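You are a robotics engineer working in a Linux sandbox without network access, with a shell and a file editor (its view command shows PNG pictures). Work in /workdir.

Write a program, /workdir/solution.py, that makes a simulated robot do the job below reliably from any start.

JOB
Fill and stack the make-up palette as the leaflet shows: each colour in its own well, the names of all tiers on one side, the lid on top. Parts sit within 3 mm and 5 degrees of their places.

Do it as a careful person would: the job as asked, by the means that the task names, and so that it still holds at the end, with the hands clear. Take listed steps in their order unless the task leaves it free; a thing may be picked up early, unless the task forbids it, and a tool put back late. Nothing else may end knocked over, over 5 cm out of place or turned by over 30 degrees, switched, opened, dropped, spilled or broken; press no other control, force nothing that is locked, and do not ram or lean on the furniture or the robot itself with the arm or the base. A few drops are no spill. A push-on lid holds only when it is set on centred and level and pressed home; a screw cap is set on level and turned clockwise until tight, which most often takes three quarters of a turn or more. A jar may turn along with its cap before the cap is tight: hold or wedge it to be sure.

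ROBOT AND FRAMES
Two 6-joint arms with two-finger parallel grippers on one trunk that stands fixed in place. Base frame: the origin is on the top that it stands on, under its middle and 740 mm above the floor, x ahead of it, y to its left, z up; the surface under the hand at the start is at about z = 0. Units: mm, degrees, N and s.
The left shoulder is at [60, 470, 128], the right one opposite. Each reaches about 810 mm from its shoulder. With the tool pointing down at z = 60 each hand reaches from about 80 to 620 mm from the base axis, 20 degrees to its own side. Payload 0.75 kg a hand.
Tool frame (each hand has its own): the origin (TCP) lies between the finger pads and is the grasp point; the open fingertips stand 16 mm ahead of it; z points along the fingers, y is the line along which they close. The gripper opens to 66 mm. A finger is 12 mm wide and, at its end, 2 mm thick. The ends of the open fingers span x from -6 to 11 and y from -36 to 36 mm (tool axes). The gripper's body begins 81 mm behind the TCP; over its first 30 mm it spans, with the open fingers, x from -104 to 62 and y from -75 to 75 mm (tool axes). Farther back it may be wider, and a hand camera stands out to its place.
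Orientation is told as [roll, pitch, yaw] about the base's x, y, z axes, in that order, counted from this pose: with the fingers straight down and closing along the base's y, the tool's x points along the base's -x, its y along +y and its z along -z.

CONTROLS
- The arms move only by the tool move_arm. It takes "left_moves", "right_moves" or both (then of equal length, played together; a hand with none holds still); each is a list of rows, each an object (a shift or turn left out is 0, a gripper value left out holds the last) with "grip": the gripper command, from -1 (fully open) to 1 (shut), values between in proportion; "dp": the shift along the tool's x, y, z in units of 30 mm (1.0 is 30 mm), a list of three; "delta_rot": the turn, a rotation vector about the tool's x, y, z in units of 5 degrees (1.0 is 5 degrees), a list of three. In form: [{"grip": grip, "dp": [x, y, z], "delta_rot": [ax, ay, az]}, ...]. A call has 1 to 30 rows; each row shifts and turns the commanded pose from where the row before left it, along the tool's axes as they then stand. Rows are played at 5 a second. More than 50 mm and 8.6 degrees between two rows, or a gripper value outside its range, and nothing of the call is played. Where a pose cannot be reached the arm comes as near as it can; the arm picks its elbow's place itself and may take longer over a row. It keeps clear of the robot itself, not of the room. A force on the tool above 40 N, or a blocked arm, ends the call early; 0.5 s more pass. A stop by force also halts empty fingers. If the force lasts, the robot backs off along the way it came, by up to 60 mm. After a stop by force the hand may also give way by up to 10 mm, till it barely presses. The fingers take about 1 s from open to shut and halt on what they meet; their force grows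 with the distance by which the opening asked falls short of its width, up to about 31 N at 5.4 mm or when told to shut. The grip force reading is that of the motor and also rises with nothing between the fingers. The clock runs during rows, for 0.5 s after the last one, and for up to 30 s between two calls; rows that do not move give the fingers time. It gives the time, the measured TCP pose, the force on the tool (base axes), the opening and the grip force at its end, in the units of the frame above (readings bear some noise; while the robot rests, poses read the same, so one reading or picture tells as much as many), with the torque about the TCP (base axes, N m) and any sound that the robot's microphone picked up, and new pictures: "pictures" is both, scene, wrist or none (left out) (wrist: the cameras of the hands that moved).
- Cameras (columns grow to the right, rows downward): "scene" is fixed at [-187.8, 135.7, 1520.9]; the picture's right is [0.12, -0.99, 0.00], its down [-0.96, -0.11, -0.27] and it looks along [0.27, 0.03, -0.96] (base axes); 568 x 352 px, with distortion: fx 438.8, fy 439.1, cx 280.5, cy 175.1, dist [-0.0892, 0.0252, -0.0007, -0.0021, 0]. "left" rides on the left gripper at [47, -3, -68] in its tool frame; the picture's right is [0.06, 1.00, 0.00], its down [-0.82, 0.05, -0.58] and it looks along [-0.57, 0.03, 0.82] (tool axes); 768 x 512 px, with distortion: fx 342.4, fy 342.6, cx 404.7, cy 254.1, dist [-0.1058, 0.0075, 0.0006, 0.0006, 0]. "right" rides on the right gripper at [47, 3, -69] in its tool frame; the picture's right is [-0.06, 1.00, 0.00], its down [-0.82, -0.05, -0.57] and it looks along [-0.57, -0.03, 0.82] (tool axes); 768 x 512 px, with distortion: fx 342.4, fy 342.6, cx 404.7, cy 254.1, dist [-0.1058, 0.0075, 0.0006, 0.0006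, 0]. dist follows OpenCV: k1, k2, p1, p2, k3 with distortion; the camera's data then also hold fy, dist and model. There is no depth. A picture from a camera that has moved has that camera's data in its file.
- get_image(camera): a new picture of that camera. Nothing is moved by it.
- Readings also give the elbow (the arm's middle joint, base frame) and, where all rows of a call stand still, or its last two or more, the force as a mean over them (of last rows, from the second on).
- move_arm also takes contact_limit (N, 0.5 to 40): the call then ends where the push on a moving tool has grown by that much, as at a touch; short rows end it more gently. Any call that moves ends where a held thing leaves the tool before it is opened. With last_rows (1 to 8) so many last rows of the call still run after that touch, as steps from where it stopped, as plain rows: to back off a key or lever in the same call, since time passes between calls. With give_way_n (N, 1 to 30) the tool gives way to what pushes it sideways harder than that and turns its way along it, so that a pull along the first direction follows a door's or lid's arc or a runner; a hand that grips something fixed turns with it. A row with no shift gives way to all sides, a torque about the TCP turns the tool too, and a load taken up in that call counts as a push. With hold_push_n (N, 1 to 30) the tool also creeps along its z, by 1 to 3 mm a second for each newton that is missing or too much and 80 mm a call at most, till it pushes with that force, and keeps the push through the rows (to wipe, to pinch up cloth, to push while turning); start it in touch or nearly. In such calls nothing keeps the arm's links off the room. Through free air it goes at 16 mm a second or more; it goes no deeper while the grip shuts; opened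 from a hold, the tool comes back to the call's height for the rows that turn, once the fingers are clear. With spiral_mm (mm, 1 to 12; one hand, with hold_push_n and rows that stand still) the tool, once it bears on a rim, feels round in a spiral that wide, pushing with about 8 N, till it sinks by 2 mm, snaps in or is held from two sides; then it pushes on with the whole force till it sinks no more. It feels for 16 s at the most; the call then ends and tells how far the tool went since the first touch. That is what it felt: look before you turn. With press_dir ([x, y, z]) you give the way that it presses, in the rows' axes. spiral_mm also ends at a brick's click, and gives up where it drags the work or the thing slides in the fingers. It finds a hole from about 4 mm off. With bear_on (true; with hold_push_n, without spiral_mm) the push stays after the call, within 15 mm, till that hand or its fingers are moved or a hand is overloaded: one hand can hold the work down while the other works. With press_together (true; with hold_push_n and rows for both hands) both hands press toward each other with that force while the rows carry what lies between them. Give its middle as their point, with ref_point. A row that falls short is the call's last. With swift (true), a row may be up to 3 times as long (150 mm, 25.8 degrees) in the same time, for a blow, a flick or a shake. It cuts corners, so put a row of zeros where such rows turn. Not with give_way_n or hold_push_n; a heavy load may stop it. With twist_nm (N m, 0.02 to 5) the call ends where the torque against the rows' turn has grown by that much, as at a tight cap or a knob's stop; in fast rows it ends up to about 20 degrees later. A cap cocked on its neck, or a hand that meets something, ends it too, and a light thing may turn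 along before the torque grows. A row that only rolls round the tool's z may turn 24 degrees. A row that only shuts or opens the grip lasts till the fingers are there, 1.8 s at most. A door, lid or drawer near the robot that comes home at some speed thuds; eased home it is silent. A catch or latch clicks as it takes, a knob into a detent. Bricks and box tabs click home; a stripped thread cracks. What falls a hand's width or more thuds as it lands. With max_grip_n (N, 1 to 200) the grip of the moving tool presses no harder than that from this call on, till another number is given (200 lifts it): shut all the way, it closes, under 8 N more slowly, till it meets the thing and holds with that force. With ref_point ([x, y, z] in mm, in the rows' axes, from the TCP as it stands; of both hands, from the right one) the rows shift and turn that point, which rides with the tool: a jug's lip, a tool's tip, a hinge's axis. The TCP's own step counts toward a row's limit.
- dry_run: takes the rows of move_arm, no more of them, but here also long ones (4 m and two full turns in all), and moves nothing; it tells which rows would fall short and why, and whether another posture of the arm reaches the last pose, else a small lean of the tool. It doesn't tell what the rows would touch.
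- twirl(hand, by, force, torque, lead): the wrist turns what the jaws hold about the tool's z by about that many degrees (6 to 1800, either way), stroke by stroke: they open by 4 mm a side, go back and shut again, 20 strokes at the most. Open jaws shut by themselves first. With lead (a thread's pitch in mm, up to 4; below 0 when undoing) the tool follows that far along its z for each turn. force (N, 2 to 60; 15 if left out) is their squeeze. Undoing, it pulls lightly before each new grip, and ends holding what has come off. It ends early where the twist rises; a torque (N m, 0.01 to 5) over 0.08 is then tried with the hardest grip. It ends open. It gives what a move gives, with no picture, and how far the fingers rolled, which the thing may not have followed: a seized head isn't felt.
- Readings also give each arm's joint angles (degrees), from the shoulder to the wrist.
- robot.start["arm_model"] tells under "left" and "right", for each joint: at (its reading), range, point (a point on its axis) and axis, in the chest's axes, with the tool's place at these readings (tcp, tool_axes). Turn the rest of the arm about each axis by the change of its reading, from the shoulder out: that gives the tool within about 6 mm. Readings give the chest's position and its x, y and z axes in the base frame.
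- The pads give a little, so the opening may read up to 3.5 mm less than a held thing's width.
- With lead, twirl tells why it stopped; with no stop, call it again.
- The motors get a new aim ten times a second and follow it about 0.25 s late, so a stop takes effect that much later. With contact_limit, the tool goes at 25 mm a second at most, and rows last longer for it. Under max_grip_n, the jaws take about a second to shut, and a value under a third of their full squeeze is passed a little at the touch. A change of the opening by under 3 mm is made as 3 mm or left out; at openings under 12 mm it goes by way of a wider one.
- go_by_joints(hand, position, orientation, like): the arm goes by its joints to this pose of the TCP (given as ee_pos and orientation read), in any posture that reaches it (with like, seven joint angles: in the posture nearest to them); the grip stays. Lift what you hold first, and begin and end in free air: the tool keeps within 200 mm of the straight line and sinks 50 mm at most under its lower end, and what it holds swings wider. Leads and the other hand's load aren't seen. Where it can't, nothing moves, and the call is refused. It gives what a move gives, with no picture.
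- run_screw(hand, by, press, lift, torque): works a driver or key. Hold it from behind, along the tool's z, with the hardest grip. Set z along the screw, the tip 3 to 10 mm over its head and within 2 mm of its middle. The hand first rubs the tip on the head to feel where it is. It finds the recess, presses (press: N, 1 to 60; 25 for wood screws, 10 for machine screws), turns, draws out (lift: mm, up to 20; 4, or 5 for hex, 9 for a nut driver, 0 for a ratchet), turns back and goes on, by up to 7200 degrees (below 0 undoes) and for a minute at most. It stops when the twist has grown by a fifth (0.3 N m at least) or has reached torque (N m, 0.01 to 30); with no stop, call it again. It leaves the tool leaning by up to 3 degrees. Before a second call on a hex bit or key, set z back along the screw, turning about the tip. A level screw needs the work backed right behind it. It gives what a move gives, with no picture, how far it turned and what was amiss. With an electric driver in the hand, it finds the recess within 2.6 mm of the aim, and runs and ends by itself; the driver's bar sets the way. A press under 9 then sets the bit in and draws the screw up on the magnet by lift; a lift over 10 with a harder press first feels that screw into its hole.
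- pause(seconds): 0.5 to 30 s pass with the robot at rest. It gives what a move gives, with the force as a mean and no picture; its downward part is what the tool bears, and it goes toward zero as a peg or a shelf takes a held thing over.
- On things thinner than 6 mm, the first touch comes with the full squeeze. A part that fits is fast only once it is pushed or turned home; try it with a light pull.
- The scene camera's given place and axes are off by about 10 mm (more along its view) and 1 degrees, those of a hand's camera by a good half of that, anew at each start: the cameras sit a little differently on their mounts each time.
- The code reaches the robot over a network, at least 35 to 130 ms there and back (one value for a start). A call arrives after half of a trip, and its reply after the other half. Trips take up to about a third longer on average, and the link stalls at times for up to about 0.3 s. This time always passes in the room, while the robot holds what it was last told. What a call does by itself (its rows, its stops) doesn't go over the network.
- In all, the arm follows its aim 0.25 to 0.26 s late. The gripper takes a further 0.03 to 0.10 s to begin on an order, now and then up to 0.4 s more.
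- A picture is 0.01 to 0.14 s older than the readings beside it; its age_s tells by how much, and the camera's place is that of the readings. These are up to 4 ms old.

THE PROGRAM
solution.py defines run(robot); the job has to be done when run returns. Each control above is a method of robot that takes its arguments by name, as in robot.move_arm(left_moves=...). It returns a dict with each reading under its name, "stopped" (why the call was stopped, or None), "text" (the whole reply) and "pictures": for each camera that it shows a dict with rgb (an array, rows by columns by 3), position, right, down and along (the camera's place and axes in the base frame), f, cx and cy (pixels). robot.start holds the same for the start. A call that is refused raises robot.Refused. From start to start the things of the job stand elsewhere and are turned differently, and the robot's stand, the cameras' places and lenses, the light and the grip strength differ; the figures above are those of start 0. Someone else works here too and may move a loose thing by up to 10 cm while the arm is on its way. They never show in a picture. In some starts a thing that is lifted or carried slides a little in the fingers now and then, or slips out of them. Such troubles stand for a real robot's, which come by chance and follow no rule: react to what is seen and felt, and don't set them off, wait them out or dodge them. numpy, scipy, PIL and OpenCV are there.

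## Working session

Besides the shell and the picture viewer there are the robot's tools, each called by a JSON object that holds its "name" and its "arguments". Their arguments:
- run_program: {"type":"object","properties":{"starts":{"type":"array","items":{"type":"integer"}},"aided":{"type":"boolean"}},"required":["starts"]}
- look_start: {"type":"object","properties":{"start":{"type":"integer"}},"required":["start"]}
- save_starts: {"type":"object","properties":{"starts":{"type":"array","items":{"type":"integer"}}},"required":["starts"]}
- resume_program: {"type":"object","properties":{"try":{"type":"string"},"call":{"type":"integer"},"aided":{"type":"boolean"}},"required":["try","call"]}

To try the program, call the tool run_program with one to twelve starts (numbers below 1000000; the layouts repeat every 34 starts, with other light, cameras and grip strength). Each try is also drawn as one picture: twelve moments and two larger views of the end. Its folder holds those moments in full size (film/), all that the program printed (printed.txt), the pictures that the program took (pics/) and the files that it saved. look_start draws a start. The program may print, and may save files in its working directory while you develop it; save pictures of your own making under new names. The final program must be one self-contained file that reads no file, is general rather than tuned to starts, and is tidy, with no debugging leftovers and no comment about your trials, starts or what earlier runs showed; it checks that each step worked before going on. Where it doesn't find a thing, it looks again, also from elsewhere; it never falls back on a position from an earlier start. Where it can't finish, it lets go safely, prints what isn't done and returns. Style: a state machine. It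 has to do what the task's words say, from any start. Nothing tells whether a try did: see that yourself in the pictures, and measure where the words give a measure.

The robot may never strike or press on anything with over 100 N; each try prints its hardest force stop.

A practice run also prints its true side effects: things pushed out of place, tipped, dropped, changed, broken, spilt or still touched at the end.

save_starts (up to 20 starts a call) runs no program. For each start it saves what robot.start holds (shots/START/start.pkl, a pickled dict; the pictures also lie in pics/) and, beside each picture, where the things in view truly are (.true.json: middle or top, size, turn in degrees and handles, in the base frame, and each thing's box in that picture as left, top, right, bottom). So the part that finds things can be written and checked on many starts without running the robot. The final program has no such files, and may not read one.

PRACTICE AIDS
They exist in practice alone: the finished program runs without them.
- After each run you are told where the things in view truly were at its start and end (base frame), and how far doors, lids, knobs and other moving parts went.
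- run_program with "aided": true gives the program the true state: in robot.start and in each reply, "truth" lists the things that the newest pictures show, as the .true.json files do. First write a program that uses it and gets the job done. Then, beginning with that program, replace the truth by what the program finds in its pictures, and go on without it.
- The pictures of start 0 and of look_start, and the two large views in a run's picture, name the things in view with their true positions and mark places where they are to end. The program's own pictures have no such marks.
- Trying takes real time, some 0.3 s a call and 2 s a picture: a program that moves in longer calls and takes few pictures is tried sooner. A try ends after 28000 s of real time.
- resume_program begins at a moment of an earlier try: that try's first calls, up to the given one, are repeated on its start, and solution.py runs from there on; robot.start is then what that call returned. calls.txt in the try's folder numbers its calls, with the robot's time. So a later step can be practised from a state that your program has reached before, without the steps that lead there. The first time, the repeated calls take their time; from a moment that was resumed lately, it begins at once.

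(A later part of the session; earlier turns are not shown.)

```bash
cd /workdir && cat src/j_plan.py src/z_job.py
```

```text
# ---------------------------------------------------------------------------------------- planning

PAD = np.array([3.5, 0.0, 13.0])                # the spot between the fingertips that grips (tool frame)
PITCHES = (0, -10, -20, -28, -35)
HOVER = 50.0
RELAY_COST = 6.0

# Points of the gripper's +y half when it is shut: x, y, z, whether they open with it, and the room they want.
GRIPPER = np.array([(x, y, z, opens, room) for xs, ys, z, opens, room in [
    ((-1.3, 3.7, 8.7), (0, 2), 16, 1, 4), ((-5, 11), (5,), 6, 1, 4), ((-10, 14), (12,), -8, 1, 5),
    ((-19, 19), (22,), -32, 1, 8), ((-20, 30), (30, 50), -41, 1, 8), ((40, 62), (0, 20), -58, 0, 10),
    ((-104, -50, 0, 62), (0, 40, 75), -81, 0, 20), ((-104, 62), (0, 75), -125, 0, 20),
    ((-45, 45), (0, 45), -200, 0, 20)] for x in xs for y in ys], float)


def grasp_at(turn, pitch):
    """The tool's pose in the frame of a part that it grips."""
    return tool_pose((0, 0, GRIP_HEIGHT), turn, pitch) @ shift(*-PAD)


def width_across(name, turn):
    shape = shape_of(name)
    return shape.size[0] if shape is BLUSH and turn % 180 else shape.size[1]


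def strain(arm, tool):
    """The cost of a tool pose to the arm; it is infinite beyond the joints' ranges."""
    room = in_range(arm.joints_for(tool))
    return max(14 - room, 0) ** 2 / 20 if room > 0 else np.inf


def crowding(table, tools, openings, ignore=()):
    """The cost of tool poses for coming near other things."""
    half = GRIPPER[:, :3] + np.multiply.outer(np.array(openings) / 2, GRIPPER[:, 3:4] * [0, 1, 0])
    points = np.array([carry(tool, np.vstack([own, own * [1, -1, 1]])) for tool, own in zip(tools, half)])
    room = (table.clearance(points, ignore) / np.tile(GRIPPER[:, 4], 2)).min(1)
    return 12 * np.maximum(1 - room, 0) ** 2


@dataclass
class Plan:
    """How a part is moved: the arm, its grasp, and the part's turn on its seat or on a free spot."""
    cost: float
    arm: Arm
    turn: int
    pitch: int
    end_turn: int
    spot: np.ndarray = None

    @property
    def grasp(self):
        return grasp_at(self.turn, self.pitch)


class Planner:
    def __init__(self, arms, table):
        self.arms, self.table = arms, table
        self.failed = []                        # the tool poses with which a part could not be taken or put

    def holds(self, name, pose, ignore):
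        """For each way of holding a part (arm, pitch, turn), the least cost of doing so at a pose, and the turn."""
        shape = shape_of(name)
        ways = list(itertools.product(PITCHES, range(0, 360, shape.step)))
        tools = [pose @ grasp_at(turn, pitch) for pitch, turn in ways]
        openings = [min(width_across(name, turn) + 14, FULL_OPENING) for _, turn in ways]
        best = {}
        for (pitch, turn), tool, cost in zip(ways, tools, crowding(self.table, tools, openings, ignore)):
            cost += (pitch / 13) ** 2 + (width_across(name, turn) > shape.size[1])
            cost += sum(5 * (apart(tool, other) < 15 and length(turn_of(inv(tool) @ other)) < 25) for other in self.failed)
            for arm in self.arms:
                total = cost + max(strain(arm, tool), strain(arm, shift(z=HOVER) @ tool))
                hold = arm, pitch, turn % shape.symmetry
                best[hold] = min(best.get(hold, (np.inf, 0)), (total, turn))
        return best

    @staticmethod
    def join(start, end, spot=None):
        """The best plan for the holds at two places."""
        hold = min(start, key=lambda hold: start[hold][0] + end[hold][0])
        return Plan(start[hold][0] + end[hold][0], hold[0], start[hold][1], hold[1], end[hold][1] - start[hold][1], spot)

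    def free_spots(self, name, count):
        """Poses on the bare table that both arms reach, the handiest first."""
        shape = shape_of(name)
        spots = [level(x, y, 0, yaw) for x in range(120, 440, 20) for y in range(-140, 141, 20)
                 for yaw in range(0, 180, 180 if shape is ROUND else 30)]
        outlines = np.array([carry(spot, shape.outline(z=1.0)[::2]) for spot in spots])
        room = self.table.clearance(outlines, [name]).min(1)
        reach = np.max([length(outlines[..., :2] - shoulder(hand)[:2]).max(1) for hand in SIDE], 0)
        chosen = []
        for k in np.argsort(reach + 4 * np.maximum(40 - room, 0)):
            if room[k] > 16 and all(apart(spots[k], other) > 50 or abs(yaw_of(spots[k]) - yaw_of(other)) > 40 for other in chosen):
                chosen.append(spots[k])
                if len(chosen) == count:
                    break
        return chosen

    def to_seat(self, name):
        """The plan that takes a part to its seat, or first to a free spot where it can be gripped anew."""
        start = self.holds(name, upright(self.table.poses[name]), [name])
        end = self.holds(name, self.table.seat(name), [name, place_of(name)[0]])
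        plans = [self.join(start, end)]
        if plans[0].cost > RELAY_COST:
            for spot in self.free_spots(name, 6):
                between_them = self.holds(name, spot, [name])
                plans.append(self.join(start, between_them, spot))
                plans[-1].cost += self.join(between_them, end).cost + RELAY_COST
        return min(plans, key=lambda plan: plan.cost)

    def vantages(self, point, distance, yaws, pitches):
        """The arms and tool poses that show a point between the open fingers, the best first."""
        ways = list(itertools.product(yaws, pitches))
        tools = [tool_pose(point, yaw, pitch) @ shift(0.5 * distance, 0, -0.87 * distance - TIP) for yaw, pitch in ways]
        costs = crowding(self.table, [shift(z=-15) @ tool for tool in tools], [FULL_OPENING] * len(tools))
        found = [(cost + strain(arm, tool) + k / 100, arm, tool) for k, (tool, cost) in enumerate(zip(tools, costs)) for arm in self.arms]
        return [(arm, tool) for cost, arm, tool in sorted(found, key=lambda entry: entry[0]) if cost < 12]

# ----------------------------------------------------------------------------------------- the job

# Tool poses of the left arm: heading and distance from its shoulder, height, spin, pitch and roll.
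PARKED = (10, 260, 260, 0, 0, 0)
SURVEY = [(-25, 380, 250, 80, -20, 0), (-35, 330, 120, 50, 0, 0), (-75, 250, 240, 110, 20, 0),
          (-60, 520, 110, 100, 0, 0), (-75, 520, 260, 80, 20, -10), (-55, 580, 220, 20, -20, 0),
          (-55, 480, 110, -20, 0, 0), (-65, 580, 190, -40, -20, 5), (-45, 380, 110, -120, 0, 0),
          (-65, 580, 180, -100, 20, 10), (-35, 580, 220, -150, 20, 0), (-10, 510, 290, -150, 20, -15),
          (-10, 240, 220, -120, 20, 0), (-25, 410, 240, -40, 20, 5), (-35, 240, 250, -20, 20, 10),
          (15, 240, 220, -80, -20, 0)]
PATIENCE = 10                                   # setbacks with one part before the job is given up


def lookout(hand, heading, distance, z, spin, pitch, roll):
    side = SIDE[hand]
    position = carry(level(*shoulder(hand)[:2], 0, side * heading), [distance, 0, z])
    return tool_pose(position, side * (heading + spin), pitch, side * roll)


class Job:
    """The state machine. Each state is a method that returns the next state, or None at the end."""

    def __init__(self, robot):
        self.robot = robot
        self.arms = [Arm(robot, hand) for hand in SIDE]
        self.arm = self.arms[0]                 # the arm at work; the other one is parked
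        self.views, self.table, self.planner = [], None, None
        self.name, self.plan = "base", None
        self.held = None                        # the pose of the part in the fingers, in the tool's frame
        self.missing, self.named = set(), set()
        self.setbacks = Counter()

    def run(self):
        state = self.survey
        while state and self.setbacks[self.name] < 2 * PATIENCE:
            try:
                log(f'{state.__name__.upper()} {self.name} [call {REC.n}]')
                state = state()
            except (Blocked, self.robot.Refused) as reason:
                self.setback(f"a move ended early ({reason})")
                state = self.recover
        undone = [name for name in PALETTE if not self.table or name not in self.table.seated]
        print("Not in place: " + ", ".join(undone) if undone else "The palette is filled and closed.")

    def setback(self, what):
        self.setbacks[self.name] += 1
        print(f"{self.name}: {what}")

    # Moves and measures that several states share.

    @property
    def shape(self):
        return shape_of(self.name)

    @property
    def width(self):
        return width_across(self.name, self.plan.turn)

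    @property
    def goal(self):
        """Where the part in the fingers is to go."""
        return (self.table.seat(self.name) if self.plan.spot is None else self.plan.spot) @ rot(2, self.plan.end_turn)

    def above_goal(self, height):
        return shift(z=height) @ self.goal @ inv(self.held)

    def route(self, end):
        """Tool poses that lead to end above all parts, and that keep off the leaflet while the hand turns."""
        start, poses = self.arm.tool, [end]
        if self.table and (apart(start, end) > 25 or length(turn_of(inv(start) @ end)) > 20):
            above = [shift(z=max(self.table.height + 40 - pose[2, 3], 0)) @ pose for pose in (start, end)]
            back = [shift(min(self.table.front - 110 - pose[0, 3], 0)) @ pose for pose in above]
            for pose in (above[1], back[1], back[0], above[0]):
                if min(np.abs(pose - other).max() for other in (start, poses[0])) > 2:
                    poses.insert(0, pose)
        return poses

    def park(self):
        self.arm.go(*self.route(lookout(self.arm.hand, *PARKED)), opening=FULL_OPENING)

    def look_from(self, arm, tool):
        if arm is not self.arm:
            self.park()
            self.arm = arm
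        return arm.go(*self.route(tool), picture=True, opening=FULL_OPENING)

    def holding(self):
        return self.width - 4 < self.arm.opening < self.width + 2

    def follow_held(self, views):
        """Measures the part in the fingers anew; tells whether it is still about where it was gripped."""
        pose, share = self.table.fit(views[-1:], self.name, views[-1].tool @ self.held, 4.0, 3.0, 4.0)
        held = inv(views[-1].tool) @ pose
        slid = length(carry(held, self.shape.outline()) - carry(self.held, self.shape.outline())).max()
        log('  held', (inv(self.held) @ held)[:3, 3], turn_of(inv(self.held) @ held), 'slid', round(slid, 1), 'q', round(share, 2), 'opening', self.arm.opening)
        if share > 0.45 and slid > 1.5:
            self.held = held
        return share > 0.45 and self.holding()

    def let_go(self):
        self.arm.grip(min(self.width + 12, FULL_OPENING))
        self.held = None
        self.arm.rise(4, self.shape.size[2] + 2)

    # The states.

    def survey(self):
        """Both hands look at the table from many sides, which also tells how the arms truly stand."""
        for self.arm in self.arms:
            self.arm.anchor()
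            self.park()
        aside = np.array([4, -10, 10, 10, 0, 0]) * self.setbacks[self.name]
        for self.arm in self.arms:
            self.views += [self.arm.go(lookout(self.arm.hand, *row + aside), picture=True) for row in SURVEY]
            self.park()
        if not calibrate(self.arms, self.views):
            self.setback("the pictures of the table do not agree")
            return self.survey if self.setbacks[self.name] < 3 else None
        self.table = Table(self.views)
        self.planner = Planner(self.arms, self.table)
        self.missing, self.views = set(PALETTE) - set(self.table.poses), []
        log('  missing', self.missing, 'front', self.table.front)
        return self.choose

    def choose(self):
        """Takes up the next part of the leaflet, once it and the palette are known."""
        todo = [name for name in PALETTE if name not in self.table.seated]
        if not todo:
            return self.finish
        for self.name in (self.table.slabs[-1], todo[0]):
            if self.setbacks[self.name] >= PATIENCE:
                return self.finish
            if self.name in self.missing:
                return self.search
            if self.shape.wells and self.name not in self.named:
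                return self.read_name
        self.plan = self.planner.to_seat(self.name)
        log('  plan', self.plan.arm.hand, 'turn', self.plan.turn, self.plan.end_turn, 'pitch', self.plan.pitch, 'cost', round(self.plan.cost, 1), 'spot', self.plan.spot is not None and self.plan.spot[:2, 3])
        if self.plan.cost == np.inf:
            self.setback("it is out of reach")
            return self.finish
        return self.approach

    def lose(self, name):
        self.setback(f"the {name} is not where it was")
        self.missing.add(name)
        self.named.discard(name)
        return self.choose

    def search(self):
        """Looks round the place where a part was last seen, then all over the table."""
        stands, views = [], []
        if self.name in self.table.poses:
            for yaw in (0, 180, 90, 270):
                stands += self.planner.vantages(self.table.poses[self.name][:3, 3], 150, yaw + np.array([0, -30, 30]), (0, -15))[:1]
        aside = np.array([4, -10, 10, 10, 0, 0]) * (1 + self.setbacks[self.name] % 3)
        stands += [(arm, lookout(arm.hand, *row + aside)) for arm in self.arms for row in SURVEY]
        for arm, tool in stands:
            views = views[-3:] + [self.look_from(arm, tool)]
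            self.table.note_pans(views[-1:], but=self.name)
            if self.table.find(views[-1:] if self.shape in PANS else views, self.name):
                self.missing.remove(self.name)
                return self.choose
        self.setbacks[self.name] += PATIENCE // 2
        self.setback("it is nowhere to be seen")
        return self.choose

    def read_name(self):
        """Looks at a tier's long sides till it is plain which of them bears the name."""
        sides = []
        for turn in (0, 180):
            side = self.table.poses[self.name] @ rot(2, turn) @ shift(0, -self.shape.size[1] / 2, SHOULDER / 2)
            yaws = yaw_of(side) + 90 + np.array([0, -25, 25, -45, 45])
            sides += [(turn, *stand) for stand in self.planner.vantages(side[:3, 3], 75, yaws, (-15, -5, -25))[:1]]
        strengths = {}
        for turn, arm, tool in sorted(sides, key=lambda side: side[1] is not self.arm):
            view = self.look_from(arm, tool)
            if not self.table.sight([view], self.name):
                return self.lose(self.name)
            strengths[turn] = lettering(view, self.table.poses[self.name] @ rot(2, turn))
            log('  lettering', strengths)
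            if strengths[turn] > LEGIBLE:
                break
        if not strengths:
            self.setback("its sides cannot be seen")
            return self.finish
        turn = max((0, 180), key=lambda turn: strengths.get(turn, LEGIBLE / 2))
        self.table.put(self.name, self.table.poses[self.name] @ rot(2, turn))
        self.named.add(self.name)
        return self.choose

    def approach(self):
        """Hovers over the part and makes sure that it and its neighbours lie as planned."""
        name, table, before = self.name, self.table, self.table.poses[self.name]
        target = upright(before) @ self.plan.grasp
        crowded = crowding(table, [target], [self.width + 14], [name])[0]
        hover = shift(z=HOVER) @ target
        views = [self.look_from(self.plan.arm, hover @ shift(y=45))] if before[2, 3] >= RAISED else []
        views.append(self.look_from(self.plan.arm, hover))
        table.note_pans(views, but=name)
        if not table.sight(views, name):
            return self.lose(name)
        if crowding(table, [target], [self.width + 14], [name])[0] > crowded + 3:
            self.setback("its neighbours have moved")
            return self.choose
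        return self.grasp

    def grasp(self):
        arm, pose = self.arm, self.table.poses[self.name]
        target = upright(pose) @ self.plan.grasp
        arm.go(shift(z=24) @ target, opening=min(self.width + 16, FULL_OPENING))
        arm.go(shift(z=10) @ target)
        arm.go(target)
        log('  at grasp', arm.tool[:3, 3] - target[:3, 3])
        if arm.tool[2, 3] < target[2, 3] + 4:
            view = arm.grip(0, self.shape.force, picture=True)
            centred = view.tool @ shift(y=-carry(inv(view.tool), pose[:3, 3])[1]) @ inv(view.tool) @ pose
            pose, share = self.table.fit([view], self.name, centred, 4.0, 0.7, 1.0 + tilt_of(pose))
            self.held = inv(view.tool) @ pose
            log('  gripped', arm.opening, (self.plan.grasp @ self.held)[:3, 3], turn_of(self.plan.grasp @ self.held), 'q', round(share, 2))
            if self.holding() and share > 0.45:
                self.table.poses[self.name] = pose
                return self.lift
        self.setback("the fingers did not get it")
        self.planner.failed.append(target)
        self.let_go()
        return self.choose

    def lift(self):
        """Lifts the part and takes it over its goal."""
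        self.arm.rise(4, 30)
        if self.plan.spot is not None:
            self.arm.go(*self.route(self.above_goal(30)))
            return self.lower
        return self.align

    def align(self):
        """Measures the palette and the part in the fingers in the same pictures."""
        arm, hover = self.arm, self.above_goal(32)
        stands = [hover]
        if self.shape in SLABS:
            across = hover[:3, 1]
            stands = [shift(*60 * (np.cross([0, 0, 1], across) + side * across)) @ hover for side in (-1, 1)]
            stands = sorted(stands, key=lambda tool: strain(arm, tool) + crowding(self.table, [tool], [self.width], [self.name])[0])[:1]
        views = [arm.go(*self.route(tool), picture=True) for tool in stands]
        if not self.follow_held(views):
            self.setback("it has shifted in the fingers")
            return self.put_back
        if not self.table.sight(views, self.table.slabs[-1], [(self.shape, views[-1].tool @ self.held)]):
            self.lose(self.table.slabs[-1])
            return self.put_back
        return self.lower

    def lower(self):
        """Lines the part up just above its goal, then sets it straight down."""
        arm, outline = self.arm, self.shape.outline()
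        arm.go(self.above_goal(28), self.above_goal(20))
        for height in (14, 11, 10, 9, 8.5, 8):
            arm.go(self.above_goal(height))
            miss = length((carry(arm.tool @ self.held, outline) - carry(self.goal, outline))[:, :2]).max()
            log('  at', height, 'miss', round(miss, 2), arm.tool[:3, 3] - self.above_goal(height)[:3, 3])
            if height < 12 and miss < (1.3 if self.shape in SLABS else 0.8):
                break
        depth = self.above_goal(0)[2, 3]
        arm.rise(depth - 1.0 - arm.tool[2, 3])
        if arm.tool[2, 3] > depth + 0.5:
            log('  short', arm.tool[2, 3] - depth)
            arm.rise(max(depth - 1.0 - arm.tool[2, 3], -3.0))
        log('  down', arm.tool[:3, 3] - self.above_goal(0)[:3, 3], 'F', arm.reply[arm.hand + '_contact_force'])
        if arm.tool[2, 3] > depth + 3.2 and self.setbacks[self.name] % 3 < 2:
            self.setback("it does not go down")
            return self.lift
        return self.release

    def put_back(self):
        """Returns the part to where it was taken from."""
        self.arm.grip(0, self.shape.force)
        if not self.holding():
            return self.recover
        self.plan.spot, self.plan.end_turn = upright(self.table.poses[self.name]), 0
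        return self.lift

    def release(self):
        self.table.poses[self.name] = self.goal
        self.let_go()
        return self.check if self.plan.spot is None else self.choose

    def check(self):
        """Looks whether the part sits down in its place."""
        name, table = self.name, self.table
        view = self.arm.rise(32, picture=True, opening=FULL_OPENING)
        if self.shape not in SLABS:
            table.sight([view], table.slabs[-1], [(self.shape, self.goal)])
        pose, share = table.fit([view], name, self.goal, 4.0, *((3.0, 2.0) if self.shape in SLABS else (0.5, 6.0)))
        top = self.shape.outline(z=self.shape.size[2])
        miss = carry(pose, top) - carry(self.goal, top)
        aside, high = length(miss[:, :2].mean(0)), miss[:, 2].max()
        log('  check', miss.mean(0), 'tilt', round(tilt_of(pose), 1), 'high', round(high, 1), 'q', round(share, 2), _true(self))
        if share > 0.5 and high < 2.5 and aside < (4.0 if self.shape in SLABS else 1.8):
            table.seated.append(name)
            table.put(table.slabs[-1], upright(pose) if self.shape in SLABS else table.poses[table.slabs[-1]])
        else:
            self.setback("it does not sit in its place")
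            table.poses[name] = shift(z=2.0) @ (pose if share > 0.5 else self.goal)
        return self.choose

    def recover(self):
        """Goes on after a move that ended early, or after the part has left the fingers."""
        if not self.table:
            return self.survey if self.setbacks[self.name] < 3 else None
        if self.held is not None:
            self.arm.grip(0, self.shape.force)
            log('  opening', self.arm.opening)
            if self.holding():
                return self.put_back
            self.table.poses[self.name] = upright(self.arm.tool @ self.held, 0.0)
            self.held = None
            self.lose(self.name)
        self.arm.rise(4, 40)
        return self.choose

    def finish(self):
        self.park()


def run(robot):
    Job(robot).run()
```

```bash
cd /workdir && cat exp/devtail.py exp/base.py; ls runs/016_start8; wc -l runs/016_start*/out.txt; cut -c1-170 runs/016_start13/out.txt | head -150
```

```text
# ===== development harness =====
import pickle as _pickle, sys as _sys, time as _time, traceback as _tb
class _Rec:
    def __init__(s,robot):
        s._r=robot; s.start=robot.start; s.Refused=robot.Refused; s.f=open('log.pk','wb'); s.n=0; s.put('start',{},robot.start)
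    def put(s,name,k,r):
        d=dict(r); s.last=r
        if d.get('pictures'): d['pictures']={c:dict(p,rgb=cv2.imencode('.png',p['rgb'])[1]) for c,p in d['pictures'].items()}
        _pickle.dump((name,k,d),s.f); s.f.flush()
    def __getattr__(s,name):
        def call(**k):
            try: r=getattr(s._r,name)(**k)
            except s.Refused as e: s.put(name,k,{'refused':str(e)}); s.n+=1; print('  REFUSED',name,e); raise
            s.n+=1; s.put(name,k,r)
            if r.get('stopped'): print('  STOPPED',s.n,r['stopped'])
            return r
        return call
def _tname(n): return n.replace(' eyeshadow','').replace('palette base','base').replace('palette ','').replace('blush pan','blush')
def _truth(r): return {_tname(t['name']):t for t in r.get('truth',[])}
def log(*a): print(*a)
def _true(job):
    T=_truth(REC.last); n=job.name
    if not T: return ''
    tier=place_of(n)[0]; tp=lambda t: level(*t['centre'][:2],t['foot_top_z'][0],t['yaw'])
    if n not in T or tier not in T: return f'TRUE? {sorted(T)}'
    d=inv(tp(T[tier])@place_of(n)[1])@tp(T[n]); return f'TRUE {d[:3,3].round(1)} yaw {yaw_of(d):.0f} tilt {T[n]["tilt"]}'
_run=run
def run(robot):
    np.set_printoptions(precision=2,suppress=True,linewidth=200)
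    old=_sys.stdout; _sys.stdout=open('out.txt','w',buffering=1); t0=_time.time(); rec=_Rec(robot); globals()['REC']=rec
    try: _run(rec)
    except Exception: _tb.print_exc(file=_sys.stdout); print(_tb.format_exc()[-600:],file=old)
    _sys.stdout=old; print('calls',rec.n,'real',round(_time.time()-t0)); print(open('out.txt').read()[-200:])
import sys,time,glob; sys.path.insert(0,'/workdir')
from common import load,truth,pickle,montage,bgr,json
for f in sorted(glob.glob('/workdir/src/[a-y]_*.py')): exec(compile(open(f).read(),f,'exec'))
np.set_printoptions(precision=2,suppress=True,linewidth=200)
def tname(n): return n.replace(' eyeshadow','').replace('palette base','base').replace('palette ','').replace('blush pan','blush')
def tpose(t): return level(t['centre'][0],t['centre'][1],t['foot_top_z'][0],t['yaw'])
class FakeArm:
    def __init__(s,h,start):
        s.hand=h; s.offsets=np.zeros(6); s.mount=inv(read_tool(start,h))@read_camera(start['pictures'][h]); s.mount[:3,3]=47,-3*SIDE[h],-68
import __main__
for _n in ("View","Build"): setattr(__main__,_n,globals()[_n])
def show(v,g=0.8): return (255*(np.ascontiguousarray(v.rgb[...,::-1])/255.)**g).astype(np.uint8)
def calviews(k):
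    V=pickle.load(open(f'/workdir/v/cal{k}.pkl','rb'))
    for v in V: v.rgb=v.rgb.astype(np.float32); v.tint=v.tint.astype(np.float32); v.update()
    return V
def readlog(run):
    f=open(glob.glob(f'/workdir/runs/{run}*/log.pk')[0],'rb'); L=[]
    while True:
        try: L.append(pickle.load(f))
        except EOFError: return L
def unpack(r):
    r=dict(r)
    if r.get('pictures'): r['pictures']={c:dict(p,rgb=cv2.imdecode(p['rgb'],1)) for c,p in r['pictures'].items()}
    return r
import os
def surveyed(s,run='015',redo=False):
    L=readlog(f'{run}_start{s}'+'/'*0) if False else [x for x in _log(f'/workdir/runs/{run}_start{s}/log.pk')]
    class R: start=unpack(L[0][2])
    arms={h:Arm(R,h) for h in SIDE}; views=[]; T=dict(truth(s%34)); T={tname(n):t for n,t in T.items()}
    for n,k,r in L[1:]:
        for t in r.get('truth',[]): T[tname(t['name'])]=t
        for h in r.get('pictures') or (): 
            if h in SIDE: views.append(View(arms[h],unpack(r)))
    f=f'/workdir/v/err{s}.pkl'
    if os.path.exists(f) and not redo:
        for h,e in pickle.load(open(f,'rb')).items(): arms[h].adopt(e)
        for v in views: v.update()
    else:
        fingers=[]
        for a in arms.values():
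            V=[v for v in views if v.arm is a]; F=max((FingerOutline(v) for v in V[:4]),key=lambda f:f.quality); e=a.errors; e[6:12]=F.change; a.adopt(e); fingers.append(F)
        for v in views: v.update()
        e=calibrate(list(arms.values()),fingers,views)
        for (h,a),F in zip(arms.items(),fingers): print(s,h,len(e[h]),np.percentile(e[h],[50,90,100]),'F',F.quality.round(2),np.sqrt((F.misfit(a.errors[6:12])**2).mean()).round(2),a.errors)
        pickle.dump({h:a.errors for h,a in arms.items()},open(f,'wb'))
    return arms,views,T
def _log(p):
    f=open(p,'rb')
    while True:
        try: yield pickle.load(f)
        except EOFError: return
STARTS=[3,6,7,8,10,11,12,13]
def top(views,T,z,hx,hy,s=4):
    X,Y=np.meshgrid(np.arange(-hx,hx,1/s),np.arange(hy,-hy,-1/s)); P=carry(T,np.stack([X,Y,X*0+z],-1))
    return [(sample(v.rgb,v.project(P))[...,::-1]*(0.3+0.7*v.shows(v.project(P))[...,None])).astype(np.uint8) for v in views]
def log(*a): print(*a)
calls.txt
film
film.png
log.pk
out.txt
pics
printed.txt
solution.py
  220 runs/016_start13/out.txt
  231 runs/016_start3/out.txt
  306 runs/016_start6/out.txt
  648 runs/016_start8/out.txt
 1405 total
SURVEY base [call 0]
  calibration [(array([0.3 , 0.65]), np.float64(0.99), array([-0.11, -0.33, -0.35,  0.14,  1.39,  0.48,  0.15,  3.79, -0.56,  0.08, -0.01,  0.03, -0.33,  0.  , -1.12,  0.
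  found base [145.17 226.78  -0.91] 114.1
  found pink tier [267.65 370.49  -0.65] 86.9
  found teal tier [446.9  541.83   0.44] 3.4
  found white tier [ 250.38 -128.19   -0.97] 91.6
  found first applicator [ 431.65 -261.94   -0.75] 98.7
  found second applicator [ 550.25 -144.9    -0.99] 107.7
  found lid [ 339.03 -238.07    0.09] 98.4
  missing set() front 519.0
CHOOSE base [call 38]
READ_NAME base [call 38]
  sight base [145.09 225.92  -1.35] 114.0 moved [-0.76  0.43 -0.44] tilt 0.0 q 0.68
  lettering {0: np.float32(0.005454441)}
  sight base [146.35 226.92  -0.84] 114.0 moved [ 0.41 -1.56  0.5 ] tilt 0.0 q 0.67
  lettering {0: np.float32(0.005454441), 180: np.float32(0.19573376)}
CHOOSE base [call 41]
  plan left turn 0 0 pitch 0 cost 0.0 spot False
APPROACH pink blush [call 41]
  sight pink blush [436.88 247.14   0.15] 0.9 moved [0.21 0.01 0.15] tilt 0.0 q 1.0
GRASP pink blush [call 42]
  at grasp [ 0.06 -0.62 -2.21]
  gripped 29.4 [0.36 0.11 4.13] [ 0.53 -0.11  0.13] q 0.67
LIFT pink blush [call 46]
ALIGN pink blush [call 47]
  held [ 0.37 -0.61  0.17] [-3.17 -1.52 -0.42] slid 1.7 q 0.53 opening 29.4
  sight base [145.97 226.46  -1.07] -65.8 moved [ 0.27 -0.53 -0.23] tilt 0.0 q 0.75
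LOWER pink blush [call 48]
  at 14 miss 0.25 [ 0.13 -0.21 -0.12]
  at 11 miss 0.71 [-0.74 -0.03 -0.27]
  STOPPED 52 stopped in row 1 (left hand): the force on the tool passed its limit at 49 N (the readings are from after the stop); the commanded pose is now the measured o
pink blush: a move ended early (stopped in row 1 (left hand): the force on the tool passed its limit at 49 N (the readings are from after the stop); the commanded pose is
RECOVER pink blush [call 52]
  opening 29.4
PUT_BACK pink blush [call 53]
LIFT pink blush [call 54]
LOWER pink blush [call 56]
  at 14 miss 1.86 [-1.71  0.12  0.7 ]
  at 11 miss 1.85 [ 0.2  -1.59 -0.24]
  at 10 miss 1.27 [-0.28  1.02 -0.2 ]
  at 9 miss 2.03 [-1.39  1.   -0.98]
  at 8.5 miss 0.81 [ 0.81  0.1  -0.82]
  at 8 miss 1.46 [ 1.23 -0.38 -0.54]
  short 2.029205211223651
  down [ 3.05 -1.5   0.42] F [2.1, 0.0, 6.9]
RELEASE pink blush [call 65]
CHOOSE pink blush [call 67]
  plan left turn 0 0 pitch 0 cost 0.0 spot False
APPROACH pink blush [call 67]
  sight pink blush [439.54 245.45   0.24] 0.8 moved [ 2.85 -1.5  -0.02] tilt 0.0 q 1.0
GRASP pink blush [call 68]
  at grasp [-0.03  0.07 -0.18]
  gripped 29.4 [0.3  0.06 1.88] [-0.12 -0.88  0.01] q 0.75
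LIFT pink blush [call 72]
ALIGN pink blush [call 73]
  held [ 0.17 -0.47  0.14] [-2.4  -0.49 -0.24] slid 1.1 q 0.61 opening 29.4
  sight base [146.16 226.56  -0.96] -65.8 moved [-0.01  0.21  0.11] tilt 0.0 q 0.73
LOWER pink blush [call 74]
  at 14 miss 0.23 [-0.23 -0.04  1.42]
  at 11 miss 0.82 [-0.24  0.82  0.6 ]
  at 10 miss 1.03 [ 0.84 -0.39  0.38]
  at 9 miss 1.13 [ 0.84 -0.5   0.99]
  at 8.5 miss 0.51 [-0.34 -0.31 -0.1 ]
  short 2.84766657986016
  down [-0.27 -1.67  1.94] F [-0.1, 2.6, 24.2]
RELEASE pink blush [call 82]
CHECK pink blush [call 84]
  sight base [146.19 226.56  -1.21] -65.9 moved [ 0.01  0.03 -0.25] tilt 0.0 q 0.74
  check [0.18 0.38 0.46] tilt 1.1 high 0.8 q 0.78 TRUE [-0.   0.4  0. ] yaw 0 tilt 0
CHOOSE pink blush [call 85]
  plan left turn 0 0 pitch 0 cost 0.0 spot False
APPROACH beige blush [call 85]
  sight beige blush [355.67 100.62   0.03] 38.3 moved [0.22 0.12 0.03] tilt 0.0 q 0.97
GRASP beige blush [call 86]
  at grasp [-0.63  0.32  0.01]
  gripped 29.4 [1.21 0.05 2.72] [ 0.06 -0.56  0.26] q 0.69
LIFT beige blush [call 90]
ALIGN beige blush [call 91]
  held [ 0.53 -0.57 -0.08] [-3.72 -0.24 -0.41] slid 1.4 q 0.61 opening 29.4
  sight base [145.8  226.59  -0.95] -65.9 moved [-0.19 -0.34  0.26] tilt 0.0 q 0.75
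LOWER beige blush [call 92]
  at 14 miss 1.07 [-0.78 -0.69  1.46]
  at 11 miss 0.44 [-0.3   0.17  0.64]
  short 3.101870445935859
  down [-0.12  0.2   3.1 ] F [-2.4, 2.9, 21.3]
RELEASE beige blush [call 97]
CHECK beige blush [call 99]
  sight base [145.89 227.11  -0.69] -65.8 moved [-0.43  0.3   0.27] tilt 0.0 q 0.74
  check [-0.53  0.58  0.87] tilt 7.8 high 4.4 q 0.69 TRUE [-0.  0.  0.] yaw -180 tilt 0
beige blush: it does not sit in its place
CHOOSE beige blush [call 100]
  plan left turn 0 0 pitch 0 cost 0.3 spot False
APPROACH beige blush [call 100]
  sight beige blush [146.15 225.59  12.14] -65.6 moved [-0.01  0.57 -6.18] tilt 3.9 q 0.67
GRASP beige blush [call 102]
  at grasp [0.   0.26 3.05]
  gripped 36.3 [ 1.74 -4.63 -4.17] [-4.61 -5.42 -1.39] q 0.67
beige blush: the fingers did not get it
CHOOSE beige blush [call 108]
  plan left turn 270 -180 pitch 0 cost 36.4 spot False
APPROACH beige blush [call 108]
  sight beige blush [147.77 228.08  15.19] -65.8 moved [-1.39  2.57  3.11] tilt 0.6 q 0.99
GRASP beige blush [call 110]
  at grasp [ 0.06 -1.14  1.18]
  gripped 47.2 [-0.02  0.78 -0.34] [0.62 0.21 0.1 ] q 0.64
LIFT beige blush [call 114]
ALIGN beige blush [call 115]
  held [-0.07 -0.31 -0.36] [-0.52 -0.07 -0.05] slid 0.6 q 0.72 opening 47.2
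  sight base [147.62 227.99  -0.9 ] -65.7 moved [-0.1   1.94 -0.21] tilt 0.0 q 0.74
LOWER beige blush [call 116]
  at 14 miss 1.88 [-0.01  1.76  1.16]
  at 11 miss 1.32 [0.1  1.04 1.04]
  at 10 miss 1.72 [-1.54  0.32  1.24]
  at 9 miss 0.91 [0.38 0.71 1.03]
  at 8.5 miss 0.88 [0.57 0.6  0.12]
  at 8 miss 0.94 [0.27 0.8  0.12]
  short 0.7897225855281746
  down [-0.24  0.44  0.28] F [1.5, -1.5, 12.3]
RELEASE beige blush [call 125]
CHECK beige blush [call 127]
  sight base [147.85 228.06  -0.93] -65.8 moved [ 0.04  0.24 -0.03] tilt 0.0 q 0.76
  check [-0.67 -0.11  0.67] tilt 8.2 high 3.6 q 0.78 TRUE [-0.9  0.4  0. ] yaw 0 tilt 0
beige blush: it does not sit in its place
CHOOSE beige blush [call 128]
  plan left turn 270 -180 pitch 0 cost 4.2 spot False
APPROACH beige blush [call 128]
  sight beige blush [146.58 228.93  18.29] 114.6 moved [0.64 1.54 0.62] tilt 4.2 q 0.76
GRASP beige blush [call 130]
  at grasp [-0.76 -1.55  1.78]
  gripped 47.2 [-0.56 -1.13 -1.41] [ 1.85 -0.33  0.09] q 0.69
LIFT beige blush [call 134]
ALIGN beige blush [call 135]
  held [ 0.62 -1.76 -2.35] [-2.44  0.2  -0.32] slid 3.7 q 0.67 opening 47.2
  sight base [147.64 228.36  -0.91] -65.8 moved [-0.36 -0.07  0.02] tilt 0.0 q 0.73
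LOWER beige blush [call 136]
  at 14 miss 1.09 [ 0.88 -0.48  0.61]
  at 11 miss 0.17 [-0.18  0.01  0.8 ]
  short 0.8543114192418599
  down [-0.4   0.41  0.25] F [-1.0, -0.3, 3.4]
RELEASE beige blush [call 141]
CHECK beige blush [call 143]
  sight base [147.57 228.61  -0.7 ] -65.8 moved [-0.27  0.04  0.2 ] tilt 0.0 q 0.74
  check [-0.24  0.33 -0.9 ] tilt 3.0 high 0.4 q 0.69 TRUE [0. 0. 0.] yaw 0 tilt 0
CHOOSE beige blush [call 144]
  plan left turn 0 0 pitch 0 cost 0.9 spot False
APPROACH orange blush [call 144]
  sight orange blush [530.81 434.42   0.78] 29.2 moved [-0.22  0.13  0.78] tilt 0.0 q 1.0
GRASP orange blush [call 145]
  at grasp [ 0.84 -0.96  2.64]
  gripped 29.4 [-0.32  0.02 -0.99] [-0.19  0.09 -0.14] q 0.75
```

```bash
cd /workdir && cut -c1-170 runs/016_start13/out.txt | sed -n 151,220p; echo ......; cut -c1-170 runs/016_start8/out.txt | tail -60
```

```text
LIFT orange blush [call 149]
ALIGN orange blush [call 150]
  held [ 0.12  0.03 -0.17] [ 0.35 -0.16  0.26] slid 0.4 q 0.69 opening 29.4
  sight base [147.4  228.31  -0.47] -65.7 moved [ 0.21 -0.28  0.23] tilt 0.0 q 0.75
LOWER orange blush [call 151]
  at 14 miss 0.36 [-0.08  0.35  2.82]
  at 11 miss 0.57 [0.11 0.52 2.6 ]
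  short 3.1490172689266203
  down [-0.03  0.83  2.23] F [0.3, -3.3, 3.6]
RELEASE orange blush [call 156]
CHECK orange blush [call 158]
  sight base [147.54 228.3   -0.57] -65.8 moved [ 0.07  0.12 -0.09] tilt 0.0 q 0.76
  check [-0.07  0.37  0.2 ] tilt 5.6 high 2.1 q 0.89 TRUE [-0.5  0.9  0. ] yaw 0 tilt 0
CHOOSE orange blush [call 159]
READ_NAME pink tier [call 159]
  sight pink tier [267.22 370.4   -0.94] 87.1 moved [-0.11  0.42 -0.29] tilt 0.0 q 0.61
  lettering {0: np.float32(0.004665017)}
  sight pink tier [268.36 370.35  -0.69] 86.8 moved [ 0.01 -1.14  0.25] tilt 0.0 q 0.67
  lettering {0: np.float32(0.004665017), 180: np.float32(0.08119007)}
CHOOSE pink tier [call 161]
  plan left turn 0 0 pitch 0 cost 5.0 spot False
APPROACH pink tier [call 161]
  sight pink tier [268.01 370.38  -0.72] -93.2 moved [-0.   -0.35 -0.02] tilt 0.0 q 0.71
GRASP pink tier [call 162]
  at grasp [-1.45  0.91  1.29]
  gripped 53.5 [ 0.48  0.06 -0.11] [ 0.11 -0.08 -0.15] q 0.72
LIFT pink tier [call 166]
ALIGN pink tier [call 167]
  STOPPED 168 stopped in row 8 (left hand): the arm was blocked; the commanded pose is now the measured one
pink tier: a move ended early (stopped in row 8 (left hand): the arm was blocked; the commanded pose is now the measured one)
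RECOVER pink tier [call 168]
  opening 54.1
PUT_BACK pink tier [call 169]
LIFT pink tier [call 170]
LOWER pink tier [call 172]
  at 14 miss 3.38 [1.69 1.19 0.56]
  at 11 miss 1.81 [-0.29  0.49 -0.63]
  at 10 miss 1.29 [ 0.51 -0.23 -0.05]
  short 0.959876654442823
  down [ 1.13 -2.1   0.34] F [-0.8, 1.8, 16.1]
RELEASE pink tier [call 178]
CHOOSE pink tier [call 180]
  plan left turn 0 0 pitch 0 cost 5.0 spot False
APPROACH pink tier [call 180]
  sight pink tier [267.08 368.28  -0.67] -90.7 moved [ 2.04  1.12 -0.64] tilt 0.0 q 0.73
GRASP pink tier [call 181]
  at grasp [-0.37  0.8   0.02]
  gripped 53.5 [0.59 0.02 1.24] [-0.01  0.17 -0.05] q 0.71
LIFT pink tier [call 185]
ALIGN pink tier [call 186]
  STOPPED 187 stopped in row 8 (left hand): the arm was blocked; the commanded pose is now the measured one
pink tier: a move ended early (stopped in row 8 (left hand): the arm was blocked; the commanded pose is now the measured one)
RECOVER pink tier [call 187]
  opening 12.5
pink tier: the pink tier is not where it was
CHOOSE pink tier [call 189]
SEARCH pink tier [call 189]
pink tier: it is nowhere to be seen
CHOOSE pink tier [call 227]
SEARCH pink tier [call 227]
  found pink tier [101.55 263.65  12.21] 101.0
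CHOOSE pink tier [call 229]
READ_NAME pink tier [call 229]
  sight pink tier [103.34 264.05  10.16] -78.5 moved [-0.04  1.62 -2.22] tilt 11.0 q 0.51
  lettering {0: np.float32(0.013821602)}
  sight pink tier [106.34 263.57   8.6 ] -78.0 moved [ 1.06  2.49 -2.07] tilt 10.6 q 0.38
pink tier: the pink tier is not where it was
CHOOSE pink tier [call 231]
FINISH pink tier [call 231]
Not in place: pink tier, cream pan, yellow pan, orange pan, red pan, brown pan, teal tier, silver pan, green pan, blue pan, purple pan, black pan, white tier, first appli
......
white tier: the white tier is not where it was
CHOOSE white tier [call 490]
SEARCH white tier [call 490]
  found white tier [279.4   33.24  47.27] 84.5
CHOOSE white tier [call 492]
READ_NAME white tier [call 492]
  sight white tier [279.4   33.24  48.  ] 84.5 moved [ 0.   -0.    0.73] tilt 0.0 q 0.0
white tier: the white tier is not where it was
CHOOSE white tier [call 493]
SEARCH white tier [call 493]
  found white tier [279.41  33.86  47.87] 84.6
CHOOSE white tier [call 494]
READ_NAME white tier [call 494]
  sight white tier [279.41  33.86  48.  ] 84.6 moved [ 0.   -0.    0.13] tilt 0.0 q 0.0
white tier: the white tier is not where it was
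CHOOSE white tier [call 495]
SEARCH white tier [call 495]
  found white tier [279.46  33.28  47.87] 84.7
CHOOSE white tier [call 496]
READ_NAME white tier [call 496]
  sight white tier [279.46  33.28  48.  ] 84.7 moved [ 0.   -0.    0.13] tilt 0.0 q 0.0
white tier: the white tier is not where it was
CHOOSE white tier [call 497]
SEARCH white tier [call 497]
  found white tier [279.08  33.62  47.89] 84.6
CHOOSE white tier [call 498]
READ_NAME white tier [call 498]
  sight white tier [279.08  33.62  48.  ] 84.6 moved [ 0.   -0.    0.11] tilt 0.0 q 0.0
white tier: the white tier is not where it was
CHOOSE white tier [call 499]
SEARCH white tier [call 499]
  found white tier [278.2   21.92  48.03] 84.6
CHOOSE white tier [call 500]
READ_NAME white tier [call 500]
  sight white tier [278.2   21.92  48.  ] 84.6 moved [ 0.    0.   -0.03] tilt 0.0 q 0.0
white tier: the white tier is not where it was
CHOOSE white tier [call 501]
SEARCH white tier [call 501]
  found white tier [279.27  33.75  48.02] 84.7
CHOOSE white tier [call 502]
READ_NAME white tier [call 502]
  sight white tier [279.27  33.75  48.  ] 84.7 moved [ 0.    0.   -0.02] tilt 0.0 q 0.0
white tier: the white tier is not where it was
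CHOOSE white tier [call 503]
SEARCH white tier [call 503]
  found white tier [279.36  33.28  47.9 ] 84.6
CHOOSE white tier [call 504]
READ_NAME white tier [call 504]
  sight white tier [279.36  33.28  48.  ] 84.6 moved [ 0.  -0.   0.1] tilt 0.0 q 0.0
white tier: the white tier is not where it was
CHOOSE white tier [call 505]
SEARCH white tier [call 505]
  found white tier [279.45  33.25  47.92] 84.6
CHOOSE white tier [call 506]
READ_NAME white tier [call 506]
  sight white tier [279.45  33.25  48.  ] 84.6 moved [ 0.   -0.    0.08] tilt 0.0 q 0.0
white tier: the white tier is not where it was
CHOOSE white tier [call 507]
FINISH white tier [call 507]
Not in place: second applicator, lid
```

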